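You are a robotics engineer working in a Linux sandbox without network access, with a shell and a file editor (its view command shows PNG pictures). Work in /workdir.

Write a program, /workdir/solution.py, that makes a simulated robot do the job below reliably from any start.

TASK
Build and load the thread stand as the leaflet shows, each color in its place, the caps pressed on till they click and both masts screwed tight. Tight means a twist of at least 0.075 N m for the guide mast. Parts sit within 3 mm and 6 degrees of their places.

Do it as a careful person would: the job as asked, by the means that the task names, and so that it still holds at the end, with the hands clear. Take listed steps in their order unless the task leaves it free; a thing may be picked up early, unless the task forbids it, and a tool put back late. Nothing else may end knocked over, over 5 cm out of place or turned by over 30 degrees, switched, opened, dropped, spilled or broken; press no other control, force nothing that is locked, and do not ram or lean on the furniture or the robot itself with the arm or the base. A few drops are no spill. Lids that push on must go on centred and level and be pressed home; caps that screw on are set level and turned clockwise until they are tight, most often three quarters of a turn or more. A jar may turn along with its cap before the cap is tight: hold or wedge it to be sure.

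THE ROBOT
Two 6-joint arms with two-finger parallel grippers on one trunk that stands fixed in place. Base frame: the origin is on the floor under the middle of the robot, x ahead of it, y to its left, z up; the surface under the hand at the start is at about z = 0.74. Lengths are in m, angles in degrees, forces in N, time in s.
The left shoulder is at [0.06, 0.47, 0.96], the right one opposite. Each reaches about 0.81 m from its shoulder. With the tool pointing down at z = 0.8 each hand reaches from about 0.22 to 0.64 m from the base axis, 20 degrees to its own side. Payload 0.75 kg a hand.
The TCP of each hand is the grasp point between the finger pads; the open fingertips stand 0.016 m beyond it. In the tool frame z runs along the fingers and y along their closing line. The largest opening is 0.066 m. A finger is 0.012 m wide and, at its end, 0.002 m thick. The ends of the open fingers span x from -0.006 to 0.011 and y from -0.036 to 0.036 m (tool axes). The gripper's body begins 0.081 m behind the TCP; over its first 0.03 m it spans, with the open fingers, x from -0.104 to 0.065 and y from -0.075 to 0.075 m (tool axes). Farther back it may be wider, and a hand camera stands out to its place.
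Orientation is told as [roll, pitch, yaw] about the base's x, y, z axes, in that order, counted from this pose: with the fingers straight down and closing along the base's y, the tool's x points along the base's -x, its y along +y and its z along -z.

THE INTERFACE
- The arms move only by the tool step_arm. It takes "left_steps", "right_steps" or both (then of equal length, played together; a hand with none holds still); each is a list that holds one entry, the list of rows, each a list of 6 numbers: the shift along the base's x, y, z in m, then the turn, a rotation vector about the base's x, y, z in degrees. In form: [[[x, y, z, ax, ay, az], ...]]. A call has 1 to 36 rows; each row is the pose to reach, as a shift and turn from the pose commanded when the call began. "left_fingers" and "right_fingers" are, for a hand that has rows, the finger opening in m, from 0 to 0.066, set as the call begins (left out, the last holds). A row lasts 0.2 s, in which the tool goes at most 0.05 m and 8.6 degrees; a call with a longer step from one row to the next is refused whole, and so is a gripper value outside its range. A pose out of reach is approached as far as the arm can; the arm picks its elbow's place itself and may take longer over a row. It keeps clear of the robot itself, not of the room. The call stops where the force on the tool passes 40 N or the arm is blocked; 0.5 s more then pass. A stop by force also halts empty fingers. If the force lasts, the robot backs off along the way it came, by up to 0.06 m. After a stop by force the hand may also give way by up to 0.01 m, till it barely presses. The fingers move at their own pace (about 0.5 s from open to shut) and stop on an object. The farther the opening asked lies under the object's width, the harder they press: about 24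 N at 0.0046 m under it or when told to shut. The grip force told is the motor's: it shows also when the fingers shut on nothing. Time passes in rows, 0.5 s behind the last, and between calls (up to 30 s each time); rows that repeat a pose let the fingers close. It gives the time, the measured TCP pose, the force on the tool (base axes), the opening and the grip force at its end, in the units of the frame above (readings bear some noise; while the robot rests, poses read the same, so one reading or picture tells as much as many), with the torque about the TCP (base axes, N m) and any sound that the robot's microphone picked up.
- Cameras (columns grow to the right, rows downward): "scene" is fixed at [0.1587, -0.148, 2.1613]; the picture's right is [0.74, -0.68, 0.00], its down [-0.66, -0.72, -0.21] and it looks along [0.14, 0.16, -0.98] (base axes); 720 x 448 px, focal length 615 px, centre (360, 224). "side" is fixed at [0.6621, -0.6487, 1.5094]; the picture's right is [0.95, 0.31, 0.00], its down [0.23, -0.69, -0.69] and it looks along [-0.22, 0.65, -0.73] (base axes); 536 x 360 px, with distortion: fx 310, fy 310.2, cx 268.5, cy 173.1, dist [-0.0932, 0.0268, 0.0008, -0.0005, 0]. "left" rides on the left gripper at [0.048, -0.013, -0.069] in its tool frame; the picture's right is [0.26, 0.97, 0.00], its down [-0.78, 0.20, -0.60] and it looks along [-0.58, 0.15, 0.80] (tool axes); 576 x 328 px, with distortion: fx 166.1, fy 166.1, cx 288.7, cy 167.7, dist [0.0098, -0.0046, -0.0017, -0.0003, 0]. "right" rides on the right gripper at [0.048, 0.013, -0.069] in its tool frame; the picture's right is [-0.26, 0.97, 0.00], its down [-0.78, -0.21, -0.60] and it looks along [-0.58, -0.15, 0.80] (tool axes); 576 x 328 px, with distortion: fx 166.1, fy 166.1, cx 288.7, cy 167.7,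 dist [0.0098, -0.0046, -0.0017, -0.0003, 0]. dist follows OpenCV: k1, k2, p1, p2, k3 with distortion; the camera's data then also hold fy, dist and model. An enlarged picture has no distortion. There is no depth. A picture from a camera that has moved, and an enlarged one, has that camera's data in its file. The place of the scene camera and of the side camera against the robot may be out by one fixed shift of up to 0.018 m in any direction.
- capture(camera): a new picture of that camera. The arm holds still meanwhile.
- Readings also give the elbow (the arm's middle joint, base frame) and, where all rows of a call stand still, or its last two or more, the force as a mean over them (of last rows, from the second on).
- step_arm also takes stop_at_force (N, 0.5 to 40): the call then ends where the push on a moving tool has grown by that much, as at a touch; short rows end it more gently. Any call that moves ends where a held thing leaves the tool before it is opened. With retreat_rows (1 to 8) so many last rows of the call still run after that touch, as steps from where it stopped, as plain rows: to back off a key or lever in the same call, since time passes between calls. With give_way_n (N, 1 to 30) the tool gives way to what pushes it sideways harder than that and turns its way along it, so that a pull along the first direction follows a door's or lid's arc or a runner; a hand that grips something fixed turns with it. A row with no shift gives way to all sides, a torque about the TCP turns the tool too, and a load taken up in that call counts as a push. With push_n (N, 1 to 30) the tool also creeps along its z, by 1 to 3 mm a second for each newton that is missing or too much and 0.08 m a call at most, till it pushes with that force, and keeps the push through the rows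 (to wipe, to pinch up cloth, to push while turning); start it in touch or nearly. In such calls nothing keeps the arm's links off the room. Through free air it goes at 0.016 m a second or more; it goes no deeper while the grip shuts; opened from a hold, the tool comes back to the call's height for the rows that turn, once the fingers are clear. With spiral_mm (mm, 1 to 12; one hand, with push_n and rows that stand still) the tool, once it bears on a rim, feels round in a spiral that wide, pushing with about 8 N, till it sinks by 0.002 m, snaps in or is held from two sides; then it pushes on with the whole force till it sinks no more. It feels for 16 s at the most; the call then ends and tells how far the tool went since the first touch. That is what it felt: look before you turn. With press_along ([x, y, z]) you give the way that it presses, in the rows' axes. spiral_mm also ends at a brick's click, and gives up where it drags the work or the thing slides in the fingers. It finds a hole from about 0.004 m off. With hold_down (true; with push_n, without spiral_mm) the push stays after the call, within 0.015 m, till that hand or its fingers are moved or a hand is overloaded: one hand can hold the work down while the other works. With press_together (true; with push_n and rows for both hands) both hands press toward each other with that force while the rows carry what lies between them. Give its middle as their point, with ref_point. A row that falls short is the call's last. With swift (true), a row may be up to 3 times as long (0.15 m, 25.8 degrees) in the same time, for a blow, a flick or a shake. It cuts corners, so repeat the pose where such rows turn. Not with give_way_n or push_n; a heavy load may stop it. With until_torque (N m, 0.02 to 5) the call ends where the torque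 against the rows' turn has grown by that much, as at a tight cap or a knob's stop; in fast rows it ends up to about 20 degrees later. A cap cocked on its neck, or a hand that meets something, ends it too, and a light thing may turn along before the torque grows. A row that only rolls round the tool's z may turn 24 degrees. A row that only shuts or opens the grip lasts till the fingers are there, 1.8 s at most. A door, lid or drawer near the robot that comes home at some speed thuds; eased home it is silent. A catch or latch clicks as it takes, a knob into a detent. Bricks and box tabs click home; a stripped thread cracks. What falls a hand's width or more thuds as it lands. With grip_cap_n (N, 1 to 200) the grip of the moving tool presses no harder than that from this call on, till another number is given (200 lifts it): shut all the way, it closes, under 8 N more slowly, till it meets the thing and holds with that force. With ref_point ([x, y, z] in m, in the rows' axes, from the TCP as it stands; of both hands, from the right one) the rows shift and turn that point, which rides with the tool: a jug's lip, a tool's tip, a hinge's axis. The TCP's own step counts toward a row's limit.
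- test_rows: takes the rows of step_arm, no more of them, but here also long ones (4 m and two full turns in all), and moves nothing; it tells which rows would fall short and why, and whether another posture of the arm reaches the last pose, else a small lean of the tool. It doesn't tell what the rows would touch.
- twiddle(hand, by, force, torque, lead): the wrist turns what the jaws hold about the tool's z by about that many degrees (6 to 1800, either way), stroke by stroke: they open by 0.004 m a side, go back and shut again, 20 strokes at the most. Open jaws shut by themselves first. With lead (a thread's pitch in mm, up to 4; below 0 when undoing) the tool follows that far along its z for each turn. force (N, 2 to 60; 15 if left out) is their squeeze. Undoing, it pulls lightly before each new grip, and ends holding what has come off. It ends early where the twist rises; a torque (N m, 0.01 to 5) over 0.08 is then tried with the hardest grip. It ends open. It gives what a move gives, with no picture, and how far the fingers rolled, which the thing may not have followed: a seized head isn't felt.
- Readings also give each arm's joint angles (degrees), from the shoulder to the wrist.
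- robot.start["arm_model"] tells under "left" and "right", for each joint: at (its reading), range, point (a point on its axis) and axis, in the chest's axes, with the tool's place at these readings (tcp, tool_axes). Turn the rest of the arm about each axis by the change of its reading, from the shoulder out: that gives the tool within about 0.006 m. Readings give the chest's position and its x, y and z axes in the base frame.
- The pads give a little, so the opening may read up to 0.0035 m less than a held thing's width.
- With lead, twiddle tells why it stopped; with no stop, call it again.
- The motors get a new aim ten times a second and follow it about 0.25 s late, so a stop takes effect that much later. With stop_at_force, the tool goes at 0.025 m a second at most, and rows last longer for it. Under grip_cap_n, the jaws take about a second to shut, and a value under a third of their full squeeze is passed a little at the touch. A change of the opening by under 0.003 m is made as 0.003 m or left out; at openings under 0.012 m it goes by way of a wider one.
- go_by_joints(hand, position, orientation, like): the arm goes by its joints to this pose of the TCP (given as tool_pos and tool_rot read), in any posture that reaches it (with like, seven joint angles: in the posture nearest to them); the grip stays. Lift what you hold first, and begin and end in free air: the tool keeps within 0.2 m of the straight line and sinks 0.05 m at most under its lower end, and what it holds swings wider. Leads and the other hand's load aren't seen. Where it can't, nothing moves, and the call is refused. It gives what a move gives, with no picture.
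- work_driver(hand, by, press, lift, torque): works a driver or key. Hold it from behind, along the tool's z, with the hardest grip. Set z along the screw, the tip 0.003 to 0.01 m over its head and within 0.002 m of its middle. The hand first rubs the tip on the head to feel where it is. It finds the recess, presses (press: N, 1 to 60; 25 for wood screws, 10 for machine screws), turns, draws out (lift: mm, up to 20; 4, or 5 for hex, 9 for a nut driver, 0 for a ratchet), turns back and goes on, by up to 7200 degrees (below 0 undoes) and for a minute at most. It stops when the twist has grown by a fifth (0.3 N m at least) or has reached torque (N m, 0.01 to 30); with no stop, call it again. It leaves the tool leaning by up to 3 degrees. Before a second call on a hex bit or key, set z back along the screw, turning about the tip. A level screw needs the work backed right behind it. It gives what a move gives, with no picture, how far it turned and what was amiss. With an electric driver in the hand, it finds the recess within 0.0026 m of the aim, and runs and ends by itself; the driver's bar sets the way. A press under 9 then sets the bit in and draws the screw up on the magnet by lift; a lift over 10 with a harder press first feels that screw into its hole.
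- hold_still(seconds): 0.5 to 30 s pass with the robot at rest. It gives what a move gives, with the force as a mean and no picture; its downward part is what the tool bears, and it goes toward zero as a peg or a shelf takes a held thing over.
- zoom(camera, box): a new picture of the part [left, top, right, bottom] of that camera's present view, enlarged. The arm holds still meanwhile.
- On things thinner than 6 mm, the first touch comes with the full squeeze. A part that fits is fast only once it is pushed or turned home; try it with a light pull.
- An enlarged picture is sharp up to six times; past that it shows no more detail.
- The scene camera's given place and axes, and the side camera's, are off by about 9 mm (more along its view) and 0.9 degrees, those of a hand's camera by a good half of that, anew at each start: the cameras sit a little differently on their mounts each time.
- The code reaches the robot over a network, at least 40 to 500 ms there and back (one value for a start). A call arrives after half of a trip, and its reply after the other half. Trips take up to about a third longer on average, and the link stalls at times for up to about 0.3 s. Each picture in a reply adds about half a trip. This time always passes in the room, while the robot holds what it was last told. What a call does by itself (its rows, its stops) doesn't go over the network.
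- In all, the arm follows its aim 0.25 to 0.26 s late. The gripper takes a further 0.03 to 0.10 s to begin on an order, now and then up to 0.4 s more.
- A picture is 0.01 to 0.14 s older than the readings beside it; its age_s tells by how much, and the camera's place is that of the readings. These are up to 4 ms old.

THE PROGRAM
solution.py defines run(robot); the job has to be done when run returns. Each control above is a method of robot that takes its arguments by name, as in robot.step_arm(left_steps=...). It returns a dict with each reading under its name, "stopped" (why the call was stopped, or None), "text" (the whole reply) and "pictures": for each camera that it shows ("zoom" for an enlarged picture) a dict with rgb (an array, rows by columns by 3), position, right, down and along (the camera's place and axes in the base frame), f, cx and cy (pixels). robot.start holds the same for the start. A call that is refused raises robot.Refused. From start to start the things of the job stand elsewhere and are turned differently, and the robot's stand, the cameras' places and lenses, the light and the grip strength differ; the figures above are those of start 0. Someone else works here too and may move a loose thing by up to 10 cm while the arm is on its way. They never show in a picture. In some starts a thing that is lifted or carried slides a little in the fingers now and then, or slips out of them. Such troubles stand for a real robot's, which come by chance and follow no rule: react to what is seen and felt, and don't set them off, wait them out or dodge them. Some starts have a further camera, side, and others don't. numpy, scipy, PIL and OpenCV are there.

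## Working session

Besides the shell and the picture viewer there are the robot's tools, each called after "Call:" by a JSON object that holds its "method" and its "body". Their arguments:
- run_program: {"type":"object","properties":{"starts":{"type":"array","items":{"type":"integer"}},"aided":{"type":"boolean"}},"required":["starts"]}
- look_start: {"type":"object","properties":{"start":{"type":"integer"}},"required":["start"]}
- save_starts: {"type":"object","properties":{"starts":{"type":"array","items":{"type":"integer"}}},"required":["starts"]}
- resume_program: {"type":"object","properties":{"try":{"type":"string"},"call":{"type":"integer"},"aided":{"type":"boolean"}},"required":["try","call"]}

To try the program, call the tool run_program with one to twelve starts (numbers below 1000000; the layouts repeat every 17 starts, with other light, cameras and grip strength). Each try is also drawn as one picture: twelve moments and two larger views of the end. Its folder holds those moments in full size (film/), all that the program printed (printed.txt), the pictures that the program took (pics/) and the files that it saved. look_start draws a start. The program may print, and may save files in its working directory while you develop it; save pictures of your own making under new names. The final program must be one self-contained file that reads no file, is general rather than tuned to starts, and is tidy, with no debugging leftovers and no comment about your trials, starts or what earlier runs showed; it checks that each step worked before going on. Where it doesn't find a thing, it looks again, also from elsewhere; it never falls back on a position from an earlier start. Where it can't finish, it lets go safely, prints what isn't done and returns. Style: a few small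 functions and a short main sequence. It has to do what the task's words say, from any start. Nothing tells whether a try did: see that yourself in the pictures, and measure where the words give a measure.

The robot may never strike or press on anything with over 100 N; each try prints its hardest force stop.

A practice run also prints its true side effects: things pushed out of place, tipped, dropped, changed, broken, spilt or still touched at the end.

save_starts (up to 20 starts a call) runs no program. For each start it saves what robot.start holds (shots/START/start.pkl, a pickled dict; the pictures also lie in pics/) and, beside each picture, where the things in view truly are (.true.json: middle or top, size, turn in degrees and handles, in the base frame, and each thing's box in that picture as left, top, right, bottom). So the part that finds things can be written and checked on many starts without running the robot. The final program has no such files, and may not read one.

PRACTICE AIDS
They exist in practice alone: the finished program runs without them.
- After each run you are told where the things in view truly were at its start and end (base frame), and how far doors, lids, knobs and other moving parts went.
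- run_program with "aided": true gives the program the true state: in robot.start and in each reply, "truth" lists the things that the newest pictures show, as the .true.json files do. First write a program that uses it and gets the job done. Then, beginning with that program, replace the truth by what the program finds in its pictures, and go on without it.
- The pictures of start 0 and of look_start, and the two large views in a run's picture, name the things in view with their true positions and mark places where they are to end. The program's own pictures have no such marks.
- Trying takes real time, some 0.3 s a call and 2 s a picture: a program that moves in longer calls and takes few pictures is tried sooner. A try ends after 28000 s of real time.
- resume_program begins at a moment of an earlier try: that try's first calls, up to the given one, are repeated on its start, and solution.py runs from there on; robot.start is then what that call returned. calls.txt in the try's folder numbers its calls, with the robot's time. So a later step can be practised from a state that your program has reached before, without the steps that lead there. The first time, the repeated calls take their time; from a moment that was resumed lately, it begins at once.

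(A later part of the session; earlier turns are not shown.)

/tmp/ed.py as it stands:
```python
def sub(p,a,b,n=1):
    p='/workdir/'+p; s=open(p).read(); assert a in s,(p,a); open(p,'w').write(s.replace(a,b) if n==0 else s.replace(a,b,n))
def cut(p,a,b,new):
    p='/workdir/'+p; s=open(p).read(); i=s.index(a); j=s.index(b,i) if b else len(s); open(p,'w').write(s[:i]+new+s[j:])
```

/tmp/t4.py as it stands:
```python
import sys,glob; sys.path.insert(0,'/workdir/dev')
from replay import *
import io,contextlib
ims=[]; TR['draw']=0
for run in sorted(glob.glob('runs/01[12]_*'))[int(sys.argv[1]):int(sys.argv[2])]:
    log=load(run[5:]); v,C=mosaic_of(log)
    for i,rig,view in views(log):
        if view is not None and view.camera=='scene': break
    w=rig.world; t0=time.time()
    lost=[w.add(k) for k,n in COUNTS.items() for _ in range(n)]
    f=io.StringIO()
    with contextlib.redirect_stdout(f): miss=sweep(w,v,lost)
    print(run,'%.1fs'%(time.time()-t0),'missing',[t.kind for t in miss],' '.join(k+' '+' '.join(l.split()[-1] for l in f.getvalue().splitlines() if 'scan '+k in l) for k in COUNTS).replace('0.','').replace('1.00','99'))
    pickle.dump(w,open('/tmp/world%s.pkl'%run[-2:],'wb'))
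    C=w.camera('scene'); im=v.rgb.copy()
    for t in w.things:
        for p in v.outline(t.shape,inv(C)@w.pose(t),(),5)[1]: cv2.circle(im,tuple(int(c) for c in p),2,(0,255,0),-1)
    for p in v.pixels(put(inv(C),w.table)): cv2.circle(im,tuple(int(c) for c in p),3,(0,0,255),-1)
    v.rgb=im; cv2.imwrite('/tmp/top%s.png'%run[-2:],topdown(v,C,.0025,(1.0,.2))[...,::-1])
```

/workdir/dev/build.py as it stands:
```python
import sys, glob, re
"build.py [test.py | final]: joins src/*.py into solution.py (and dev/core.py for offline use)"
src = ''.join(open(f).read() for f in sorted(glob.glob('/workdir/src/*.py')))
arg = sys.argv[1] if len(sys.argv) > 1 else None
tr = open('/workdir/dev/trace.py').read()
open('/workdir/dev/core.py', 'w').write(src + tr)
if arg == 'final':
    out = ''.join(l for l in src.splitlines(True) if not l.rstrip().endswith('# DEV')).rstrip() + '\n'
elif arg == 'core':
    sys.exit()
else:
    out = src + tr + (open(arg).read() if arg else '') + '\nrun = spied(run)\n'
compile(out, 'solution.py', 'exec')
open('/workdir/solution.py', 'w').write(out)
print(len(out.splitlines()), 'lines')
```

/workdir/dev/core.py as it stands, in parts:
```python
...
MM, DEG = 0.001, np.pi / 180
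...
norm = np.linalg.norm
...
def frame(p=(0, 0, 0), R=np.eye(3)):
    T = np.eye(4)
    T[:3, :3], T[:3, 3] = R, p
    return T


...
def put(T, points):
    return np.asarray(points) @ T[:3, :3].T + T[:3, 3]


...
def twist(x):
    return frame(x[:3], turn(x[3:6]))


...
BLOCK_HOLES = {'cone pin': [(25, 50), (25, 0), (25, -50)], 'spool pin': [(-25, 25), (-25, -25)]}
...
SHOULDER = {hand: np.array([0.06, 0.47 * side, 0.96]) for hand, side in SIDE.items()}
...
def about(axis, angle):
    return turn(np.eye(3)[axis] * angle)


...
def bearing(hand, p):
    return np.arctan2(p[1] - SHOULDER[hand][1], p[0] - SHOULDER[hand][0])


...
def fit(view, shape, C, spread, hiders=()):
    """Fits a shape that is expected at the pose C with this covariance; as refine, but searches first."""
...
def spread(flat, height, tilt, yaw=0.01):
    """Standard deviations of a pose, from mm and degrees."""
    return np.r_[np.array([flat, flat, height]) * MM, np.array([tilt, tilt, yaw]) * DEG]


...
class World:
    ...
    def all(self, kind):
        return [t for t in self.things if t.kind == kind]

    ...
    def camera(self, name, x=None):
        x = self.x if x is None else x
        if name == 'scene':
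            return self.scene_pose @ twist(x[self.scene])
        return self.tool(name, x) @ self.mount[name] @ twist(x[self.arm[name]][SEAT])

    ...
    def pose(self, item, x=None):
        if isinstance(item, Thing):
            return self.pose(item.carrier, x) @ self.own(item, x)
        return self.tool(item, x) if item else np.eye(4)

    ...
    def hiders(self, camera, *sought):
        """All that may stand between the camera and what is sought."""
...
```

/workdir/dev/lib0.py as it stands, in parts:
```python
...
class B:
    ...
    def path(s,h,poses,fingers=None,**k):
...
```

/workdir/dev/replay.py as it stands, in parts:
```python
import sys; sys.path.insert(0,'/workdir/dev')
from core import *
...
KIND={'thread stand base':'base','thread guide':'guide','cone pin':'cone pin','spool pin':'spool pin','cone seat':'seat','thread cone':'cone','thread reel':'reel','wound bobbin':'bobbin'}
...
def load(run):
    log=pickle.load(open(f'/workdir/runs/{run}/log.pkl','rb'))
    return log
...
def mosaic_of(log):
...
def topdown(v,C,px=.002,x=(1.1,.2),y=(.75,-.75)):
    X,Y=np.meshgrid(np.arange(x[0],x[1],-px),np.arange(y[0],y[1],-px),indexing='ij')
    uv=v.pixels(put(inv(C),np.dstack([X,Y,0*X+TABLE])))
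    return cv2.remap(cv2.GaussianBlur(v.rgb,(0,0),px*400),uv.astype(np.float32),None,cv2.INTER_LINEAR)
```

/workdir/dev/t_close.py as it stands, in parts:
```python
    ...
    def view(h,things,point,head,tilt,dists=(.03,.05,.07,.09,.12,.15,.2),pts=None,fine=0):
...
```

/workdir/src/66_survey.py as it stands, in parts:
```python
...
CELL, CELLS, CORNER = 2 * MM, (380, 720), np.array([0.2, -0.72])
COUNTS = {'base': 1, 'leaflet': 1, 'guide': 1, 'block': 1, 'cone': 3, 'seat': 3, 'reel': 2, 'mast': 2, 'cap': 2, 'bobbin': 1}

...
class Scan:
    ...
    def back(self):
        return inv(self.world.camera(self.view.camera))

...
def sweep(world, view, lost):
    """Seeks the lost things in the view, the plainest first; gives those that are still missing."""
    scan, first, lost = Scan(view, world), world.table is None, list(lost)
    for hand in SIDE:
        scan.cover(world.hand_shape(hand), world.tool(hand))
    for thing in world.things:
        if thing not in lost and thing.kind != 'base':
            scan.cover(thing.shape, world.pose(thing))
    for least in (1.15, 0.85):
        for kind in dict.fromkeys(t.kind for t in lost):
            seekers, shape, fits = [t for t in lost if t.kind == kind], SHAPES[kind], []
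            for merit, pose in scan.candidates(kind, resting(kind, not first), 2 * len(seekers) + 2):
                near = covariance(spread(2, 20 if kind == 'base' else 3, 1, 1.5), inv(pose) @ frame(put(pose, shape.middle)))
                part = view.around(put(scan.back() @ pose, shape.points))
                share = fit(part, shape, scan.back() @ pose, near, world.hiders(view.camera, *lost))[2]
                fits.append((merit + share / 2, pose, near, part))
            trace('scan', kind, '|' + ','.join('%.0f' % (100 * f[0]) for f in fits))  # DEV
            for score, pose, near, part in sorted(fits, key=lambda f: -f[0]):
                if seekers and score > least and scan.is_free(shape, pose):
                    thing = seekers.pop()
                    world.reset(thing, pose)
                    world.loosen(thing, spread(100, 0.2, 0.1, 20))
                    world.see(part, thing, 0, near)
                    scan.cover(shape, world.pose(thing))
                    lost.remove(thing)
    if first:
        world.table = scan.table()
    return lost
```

View /workdir/pics/m.png

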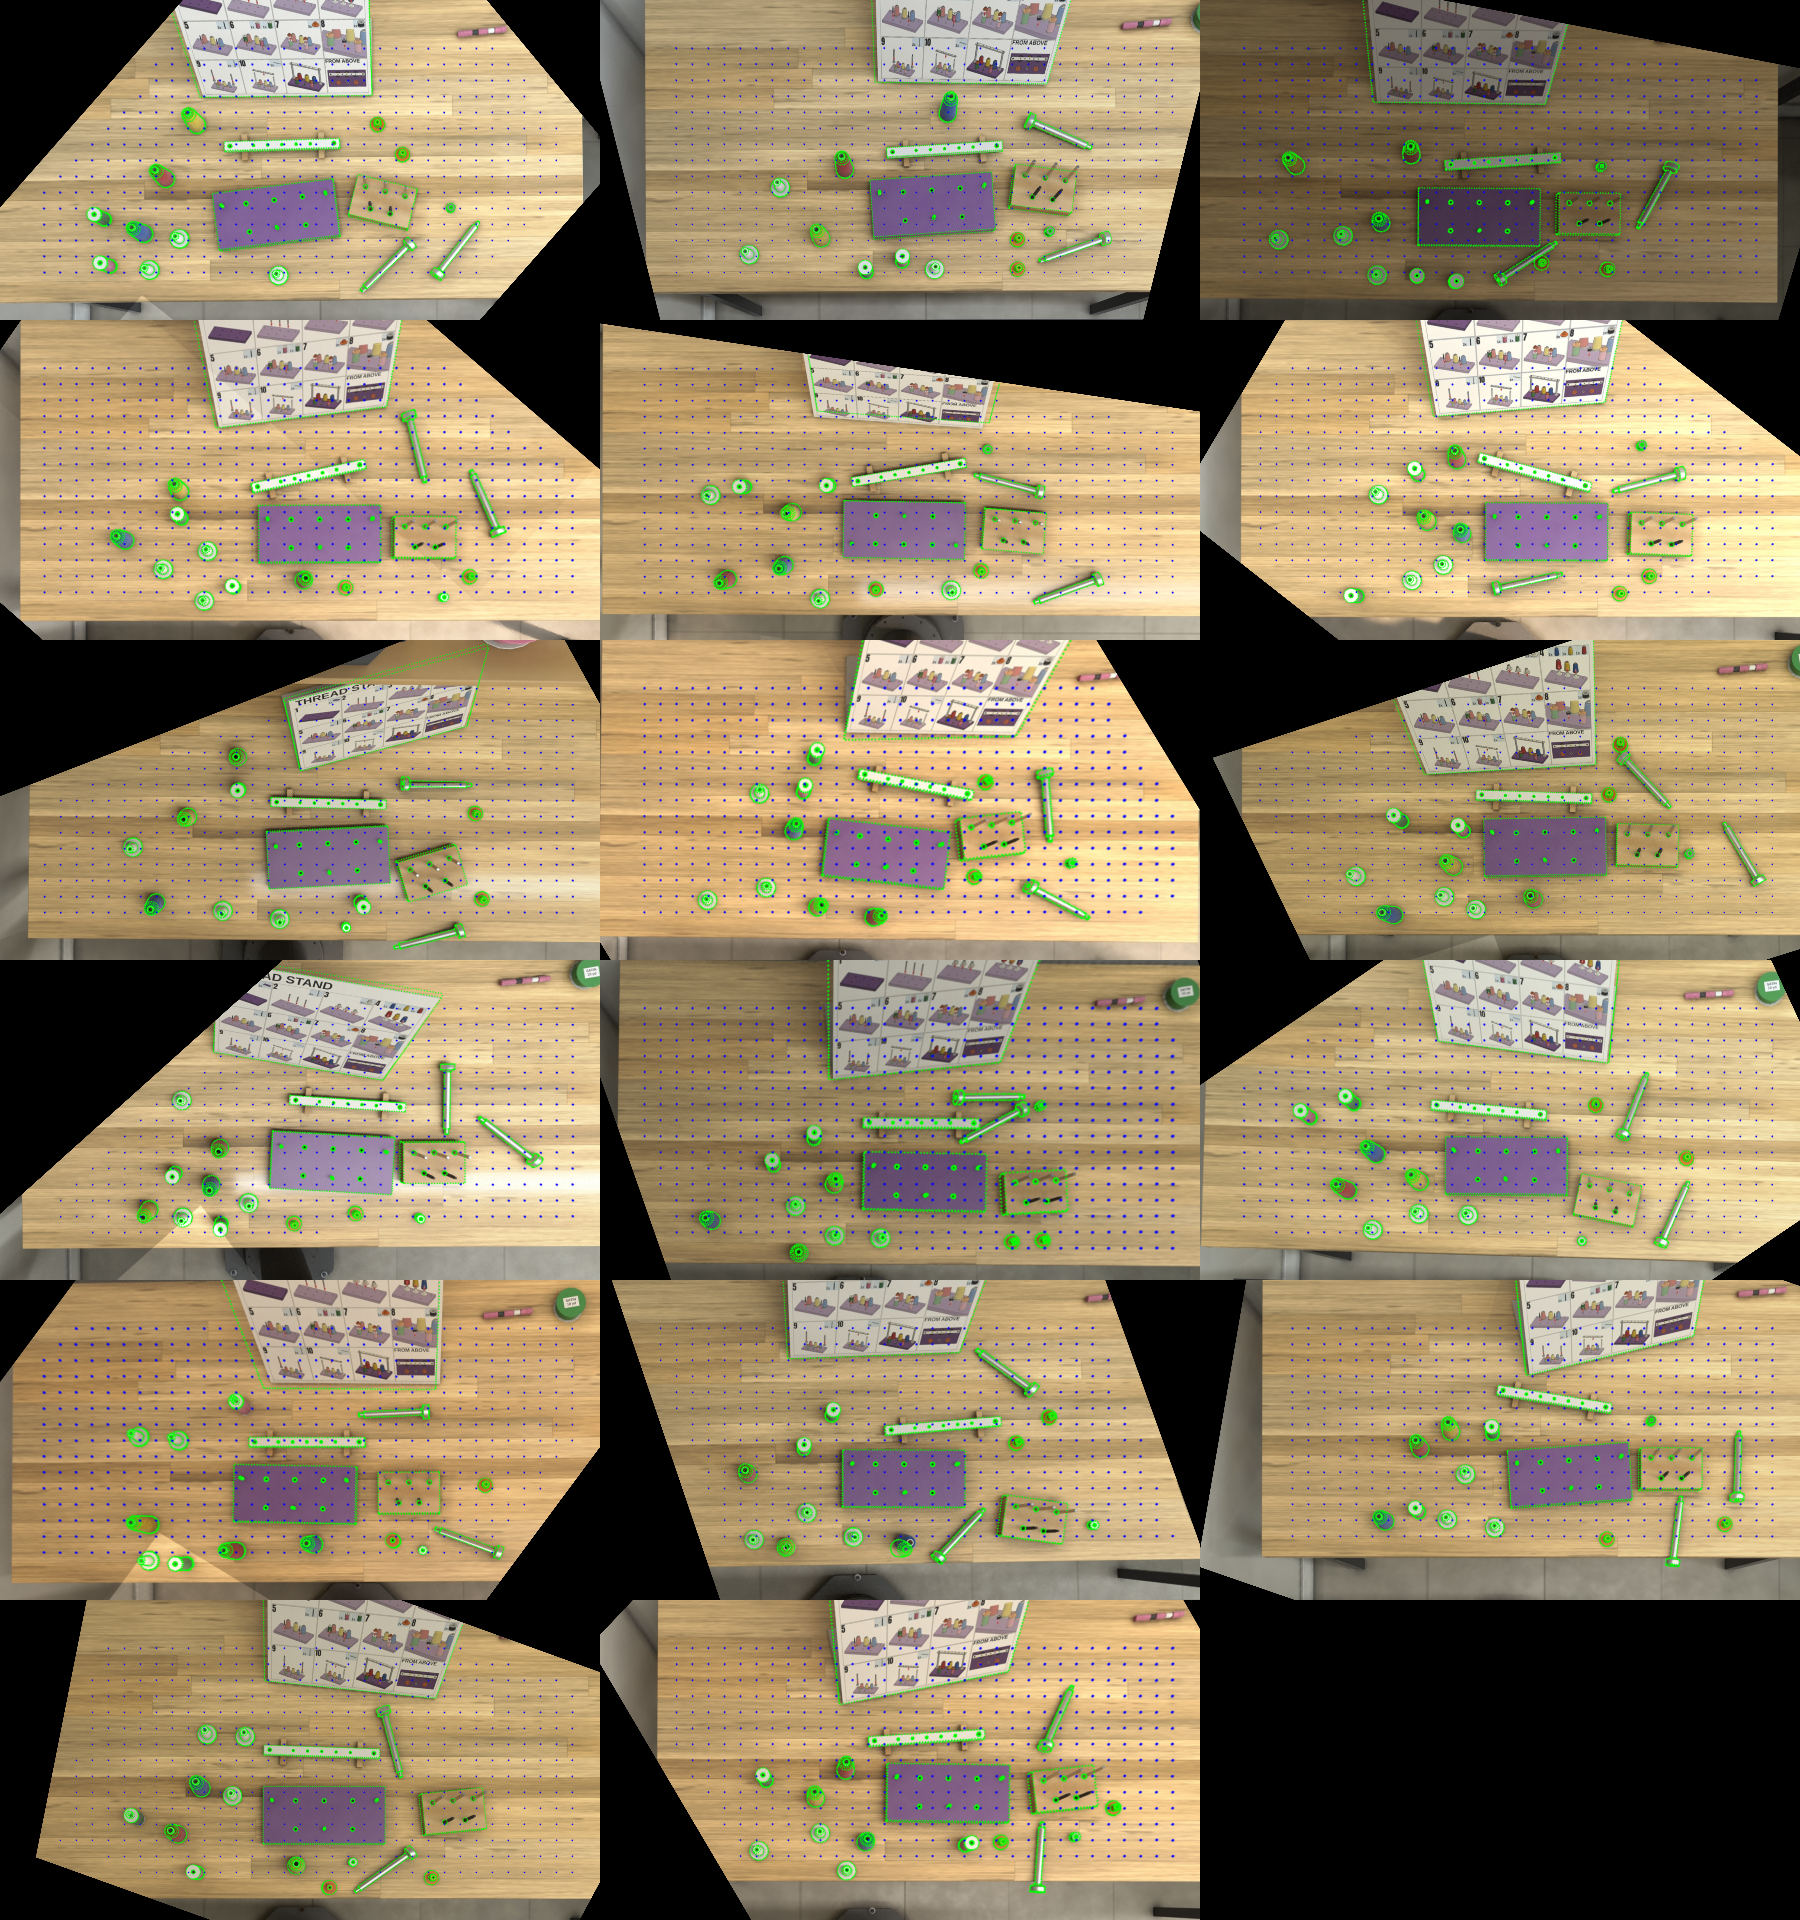

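```bash
cd /workdir && cat > /tmp/t8.py <<'E'
import sys,glob; sys.path.insert(0,'/workdir/dev')
from replay import *
for run in sorted(glob.glob('runs/01[12]_*')):
    log=load(run[5:]); tr={}
    for l in log:
        for t in l[2].get('truth',[]): tr[(t['name'],tuple(np.round(t['centre'][:2],2)))]=t
    w=pickle.load(open('/tmp/world%s.pkl'%run[-2:],'rb')); bl=w.pose(w.all('block')[0]); A=[];B=[];K=[]
    for t in tr.values():
        k=KIND[t['name']]; c=np.array(t['centre'][:2])
        ps=[put(bl,np.r_[h,0]*MM)[:2] for h in BLOCK_HOLES[k]] if 'pin' in k else [w.pose(o)[:2,3] for o in w.all(k)]
        if len(A): off=B[0]-A[0]
        else: off=0
        A.append(min(ps,key=lambda p:norm(p+off-c))); B.append(c); K.append(k)
    A=np.array(A);B=np.array(B); M,_=cv2.estimateAffinePartial2D(A*1e3,B*1e3,method=cv2.LMEDS); e=norm(A*1e3@M[:,:2].T+M[:,2]-B*1e3,axis=1)
    print(run[-2:],'off',(B-A).mean(0)*1e3,'scale %.3f rot %.1f'%(norm(M[0,:2]),np.arctan2(M[1,0],M[0,0])/DEG),'med %.1f'%np.median(e),[(k,round(x,1)) for k,x in zip(K,e.tolist()) if x>3])
E
python3 /tmp/t8.py
```

```text
17 off [8.46 4.52] scale 0.998 rot -0.6 med 0.5 []
18 off [-13.82  12.08] scale 0.999 rot -0.2 med 0.4 []
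19 off [ 9.39 -5.69] scale 1.000 rot 0.5 med 0.4 []
20 off [10.43 -1.26] scale 0.999 rot -0.1 med 0.6 []
21 off [-3.03  1.54] scale 0.999 rot 0.2 med 0.5 [('cone', 4.3)]
22 off [ 1.57 -0.06] scale 0.999 rot 0.0 med 0.3 []
23 off [  9.3  -24.79] scale 0.997 rot 0.6 med 0.7 []
24 off [ 7.09 -2.82] scale 0.999 rot 0.7 med 0.4 []
25 off [-4.81  1.7 ] scale 0.997 rot 0.1 med 0.3 []
26 off [-21.08   2.37] scale 0.997 rot -0.3 med 0.6 []
27 off [18.42 -4.39] scale 0.995 rot 0.4 med 0.6 [('bobbin', 3.6)]
28 off [-5.77  4.32] scale 0.998 rot 1.7 med 0.5 []
29 off [37.94  7.77] scale 1.003 rot -0.3 med 1.0 [('seat', 3.6), ('cone', 3.4), ('reel', 414.0)]
30 off [ 18.03 -15.4 ] scale 0.995 rot -0.9 med 0.7 [('cone', 5.7), ('cone', 17.2)]
31 off [0.89 1.2 ] scale 1.001 rot 0.1 med 0.3 []
32 off [13.74 17.21] scale 0.999 rot 0.1 med 0.5 [('reel', 200.0)]
33 off [10.67 -7.22] scale 0.997 rot 0.1 med 0.6 []
```

```bash
cd /workdir && python3 - <<'E'
import sys; sys.path.insert(0,'/tmp')
from ed import *
p='src/66_survey.py'
sub(p,"""                share = fit(part, shape, scan.back() @ pose, near, world.hiders(view.camera, *lost))[2]
                fits.append((merit + share / 2, pose, near, part))
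""","""                x, _, share = fit(part, shape, scan.back() @ pose, near, world.hiders(view.camera, *lost))
                shift = put(pose @ twist(x), shape.middle) - put(pose, shape.middle)
                fits.append((merit + share / 2, frame(shift * [1, 1, 0]) @ pose, near, part))
""")
sub(p,"spread(2, 20 if kind == 'base' else 3, 1, 1.5)","spread(3, 20 if kind == 'base' else 3, 1, 1.5)")
E
python3 dev/build.py core; export OMP_NUM_THREADS=1 OPENBLAS_NUM_THREADS=1; (python3 /tmp/t4.py 0 9 > /tmp/a.txt 2>&1 & python3 /tmp/t4.py 9 17 > /tmp/b.txt 2>&1; wait); cat /tmp/a.txt /tmp/b.txt | cut -c15-40; python3 /tmp/t8.py
```

```text
17 15.7s missing [] base |
18 15.7s missing [] base |
19 14.3s missing [] base |
20 11.3s missing [] base |
21 13.6s missing [] base |
22 14.5s missing [] base |
23 16.8s missing [] base |
24 13.0s missing [] base |
25 13.2s missing [] base |
26 13.8s missing [] base |
27 13.7s missing [] base |
28 14.4s missing [] base |
29 12.6s missing [] base |
30 13.7s missing [] base |
31 13.4s missing [] base |
32 15.0s missing [] base |
33 13.1s missing [] base |
17 off [11.91  7.2 ] scale 0.998 rot -0.6 med 0.6 []
18 off [-13.58  12.19] scale 0.999 rot -0.2 med 0.4 []
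19 off [ 9.64 -3.66] scale 1.000 rot 0.5 med 0.3 []
20 off [10.48 -0.52] scale 0.999 rot -0.1 med 0.5 []
21 off [-9.78  3.74] scale 0.999 rot 0.2 med 0.5 []
22 off [-2.57 -1.8 ] scale 0.999 rot 0.1 med 0.3 []
23 off [-4.   -7.01] scale 0.997 rot 0.7 med 0.3 []
24 off [-5.59  4.81] scale 0.996 rot 0.6 med 0.4 []
25 off [-4.32  2.03] scale 0.998 rot 0.1 med 0.3 []
26 off [-21.26   2.31] scale 0.997 rot -0.3 med 0.6 []
27 off [3.7  3.37] scale 1.001 rot 0.3 med 0.3 []
28 off [ 9.46 20.21] scale 1.001 rot 1.6 med 0.8 []
29 off [39.78  6.86] scale 1.002 rot -0.2 med 1.2 [('seat', 3.8), ('cone', 3.4), ('reel', 414.1)]
30 off [ 7.28 -5.02] scale 0.999 rot -0.9 med 0.4 []
31 off [11.93  4.19] scale 0.998 rot 0.1 med 0.4 []
32 off [17.43 20.16] scale 0.997 rot 0.1 med 0.5 [('reel', 200.0)]
33 off [ 0.01 -3.46] scale 0.995 rot 0.1 med 0.5 []
```

```bash
cd /workdir && python3 - <<'E'
import sys,glob; sys.path.insert(0,'/workdir/dev')
from replay import *
ims=[]
for run in ('012_start29','012_start32','011_start20','011_start21'):
    log=load(run); v,C=mosaic_of(log); w=pickle.load(open('/tmp/world%s.pkl'%run[-2:],'rb')); C=w.camera('scene')
    tr={}
    for l in log:
        for t in l[2].get('truth',[]): tr[(t['name'],tuple(np.round(t['centre'][:2],2)))]=t
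    print(run,[t['centre'] for t in tr.values() if 'reel' in t['name']],[w.pose(t)[:2,3] for t in w.all('reel')], [(t['name'][-5:]) for t in tr.values()])
    ims.append(topdown(v,C,.001,(.8,.25),(.6,-.2)))
cv2.imwrite('pics/m.png',np.vstack([np.hstack(ims[:2]),np.hstack(ims[2:])])[...,::-1])
E
```

```text
012_start29 [[0.307, 0.3, 0.765], [0.694, 0.155, 0.765]] [array([0.29, 0.28]), array([ 0.35, -0.23])] [' base', 'e pin', ' seat', ' cone', 'e pin', ' seat', ' cone', 'e pin', ' seat', ' cone', 'l pin', ' reel', 'l pin', ' reel', 'obbin', 'guide']
012_start32 [[0.458, 0.412, 0.765], [0.324, 0.264, 0.765]] [array([0.31, 0.25]), array([ 0.28, -0.07])] [' base', 'e pin', ' seat', ' cone', 'e pin', ' seat', ' cone', 'e pin', ' seat', ' cone', 'l pin', ' reel', 'l pin', ' reel', 'obbin', 'guide']
011_start20 [[0.515, 0.296, 0.765], [0.343, 0.165, 0.765]] [array([0.5, 0.3]), array([0.33, 0.17])] [' base', 'e pin', ' seat', ' cone', 'e pin', ' seat', ' cone', 'e pin', ' seat', ' cone', 'l pin', ' reel', 'l pin', ' reel', 'obbin', 'guide']
011_start21 [[0.581, 0.391, 0.765], [0.584, 0.18, 0.765]] [array([0.59, 0.18]), array([0.59, 0.39])] [' base', 'e pin', ' seat', ' cone', 'e pin', ' seat', ' cone', 'e pin', ' seat', ' cone', 'l pin', ' reel', 'l pin', ' reel', 'obbin', 'guide']
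```

View /workdir/pics/m.png

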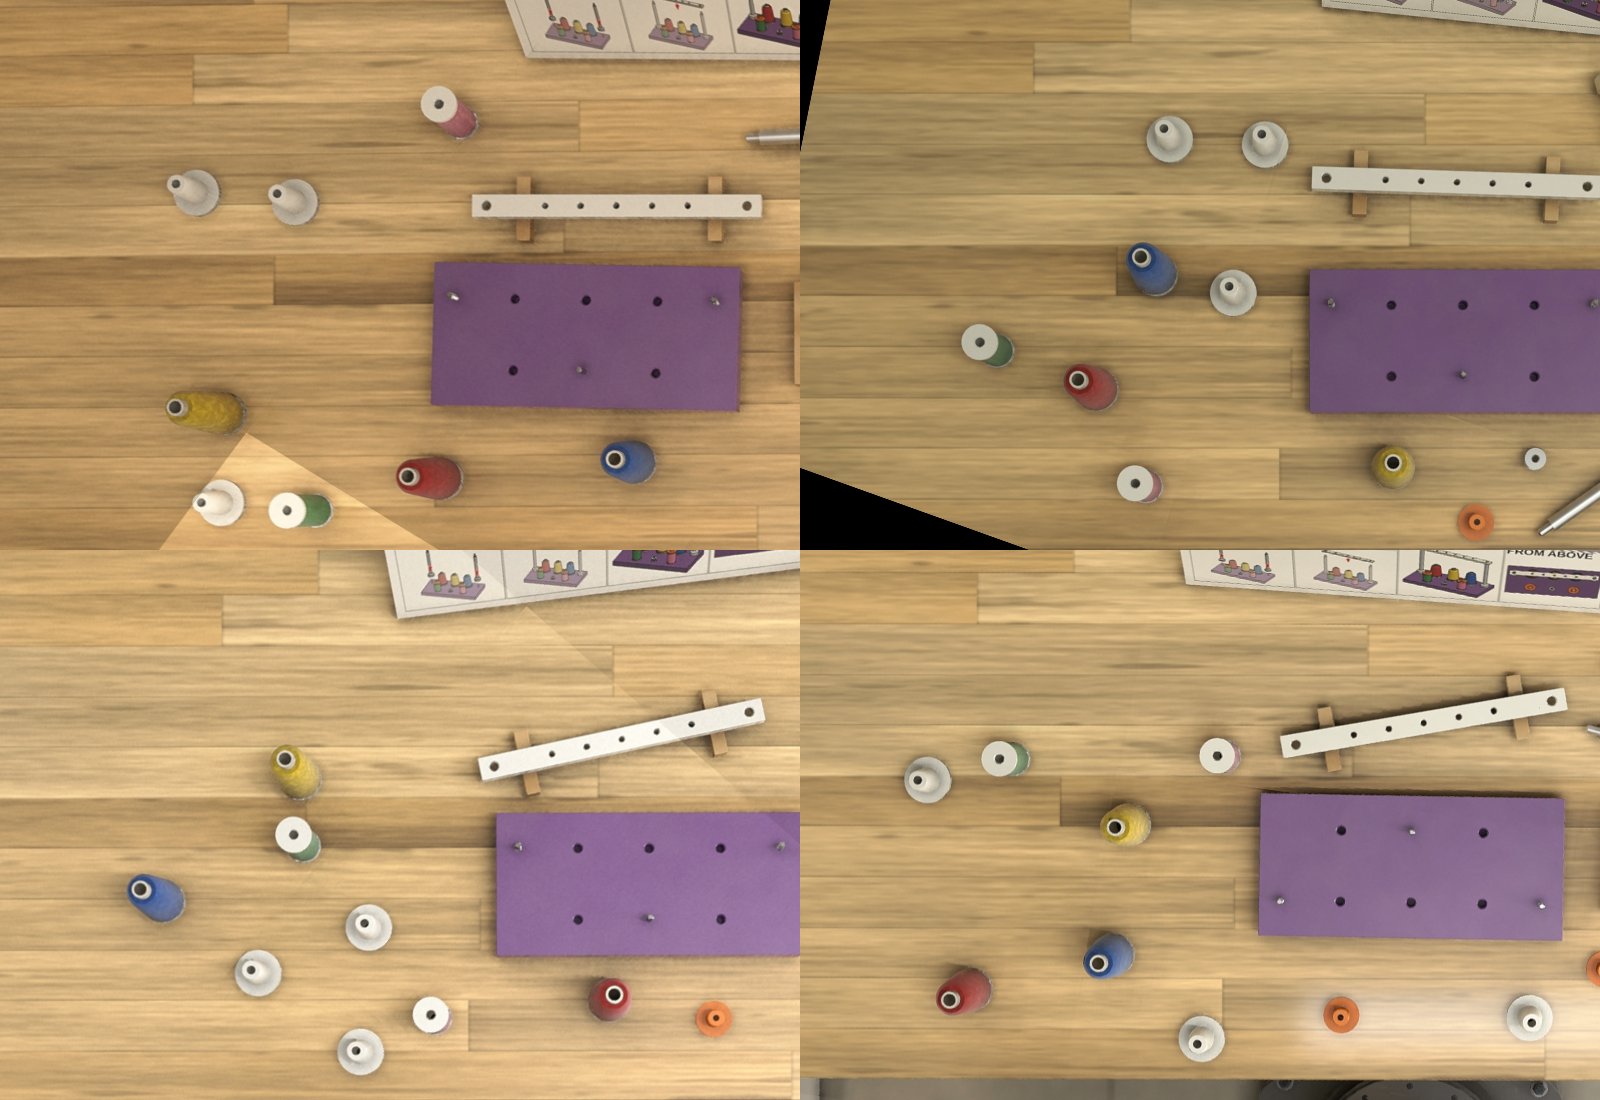

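```bash
cd /workdir && python3 - <<'E'
import sys; sys.path.insert(0,'/tmp')
from ed import *
sub('src/66_survey.py',"'cone': 3, 'seat': 3, 'reel': 2, 'mast': 2, 'cap': 2, 'bobbin': 1}","'cone': 3, 'seat': 3, 'cap': 2, 'reel': 2, 'mast': 2, 'bobbin': 1}")
E
python3 dev/build.py core; export OMP_NUM_THREADS=1 OPENBLAS_NUM_THREADS=1; (python3 /tmp/t4.py 0 9 > /tmp/a.txt 2>&1 & python3 /tmp/t4.py 9 17 > /tmp/b.txt 2>&1; wait); cat >> /tmp/t8.py <<'E'
    # layout for offline planning, in the true frame
    G=frame([*M[:,2]/1e3,0],about(2,np.arctan2(M[1,0],M[0,0])))
    L=[(t.kind,G@w.pose(t)) for t in w.things]
    pickle.dump((L,put(G,w.table)),open('/workdir/dev/layout%d.pkl'%(int(run[-2:])%17),'wb'))
    for k,T in L:
        if k=='mast':
            p=put(T,[0,0,.07]); d=-T[:2,2]; b=bearing('right',p)
            print('      mast at',p[:2],'dist %.2f'%norm(p[:2]-SHOULDER['right'][:2]),'foot vs bearing %.0f'%(((np.arctan2(d[1],d[0])-b)/DEG+180)%360-180))
E
python3 /tmp/t8.py | sed 's/scale.*med/med/' | paste - - - | sed 's/      mast at/|/g'
```

```text
17 off [11.94  7.2 ] med 0.6 []	| [ 0.35 -0.22] dist 0.38 foot vs bearing -87	| [ 0.37 -0.37] dist 0.32 foot vs bearing 124
18 off [-13.73  12.27] med 0.4 []	| [ 0.37 -0.43] dist 0.31 foot vs bearing -80	| [ 0.65 -0.37] dist 0.60 foot vs bearing 59
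19 off [ 9.8  -3.59] med 0.3 []	| [ 0.35 -0.06] dist 0.50 foot vs bearing 68	| [ 0.53 -0.39] dist 0.48 foot vs bearing -36
20 off [10.5 -0.5] med 0.5 []	| [ 0.7  -0.28] dist 0.67 foot vs bearing -1	| [ 0.54 -0.46] dist 0.48 foot vs bearing -159
21 off [-9.79  3.87] med 0.5 []	| [ 0.59 -0.28] dist 0.56 foot vs bearing -124	| [ 0.33 -0.43] dist 0.28 foot vs bearing -78
22 off [-2.58 -1.75] med 0.3 []	| [ 0.6  -0.38] dist 0.55 foot vs bearing -85	| [ 0.35 -0.05] dist 0.51 foot vs bearing 47
23 off [-4.04 -6.91] med 0.3 []	| [ 0.65 -0.34] dist 0.60 foot vs bearing 79	| [ 0.28 -0.36] dist 0.24 foot vs bearing -101
24 off [-5.66  4.9 ] med 0.4 []	| [ 0.37 -0.38] dist 0.32 foot vs bearing 46	| [ 0.61 -0.36] dist 0.56 foot vs bearing -4
25 off [-4.46  2.05] med 0.3 []	| [ 0.65 -0.35] dist 0.60 foot vs bearing 33	| [ 0.45 -0.61] dist 0.41 foot vs bearing -131
26 off [-21.26   2.33] med 0.6 []	| [ 0.52 -0.52] dist 0.46 foot vs bearing -123	| [ 0.65 -0.36] dist 0.60 foot vs bearing -10
27 off [3.73 3.26] med 0.3 []	| [ 0.61 -0.24] dist 0.60 foot vs bearing -84	| [ 0.67 -0.2 ] dist 0.67 foot vs bearing 69
28 off [ 9.45 20.28] med 0.8 []	| [ 0.36 -0.43] dist 0.30 foot vs bearing 149	| [ 0.62 -0.32] dist 0.58 foot vs bearing 145
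29 off [12.37  9.46] med 0.7 []	| [ 0.35 -0.42] dist 0.30 foot vs bearing -121	| [ 0.68 -0.24] dist 0.66 foot vs bearing -110
30 off [ 7.33 -5.  ] med 0.4 []	| [ 0.37 -0.15] dist 0.45 foot vs bearing 88	| [ 0.77 -0.29] dist 0.74 foot vs bearing -143
31 off [11.98  4.23] med 0.4 []	| [ 0.36 -0.44] dist 0.30 foot vs bearing 166	| [ 0.52 -0.59] dist 0.47 foot vs bearing -168
32 off [ 7.77 16.21] med 0.5 []	| [ 0.34 -0.21] dist 0.38 foot vs bearing -97	| [ 0.66 -0.21] dist 0.65 foot vs bearing -7
33 off [-0.04 -3.42] med 0.5 []	| [ 0.35 -0.35] dist 0.32 foot vs bearing 152	| [ 0.7  -0.39] dist 0.65 foot vs bearing 148
```

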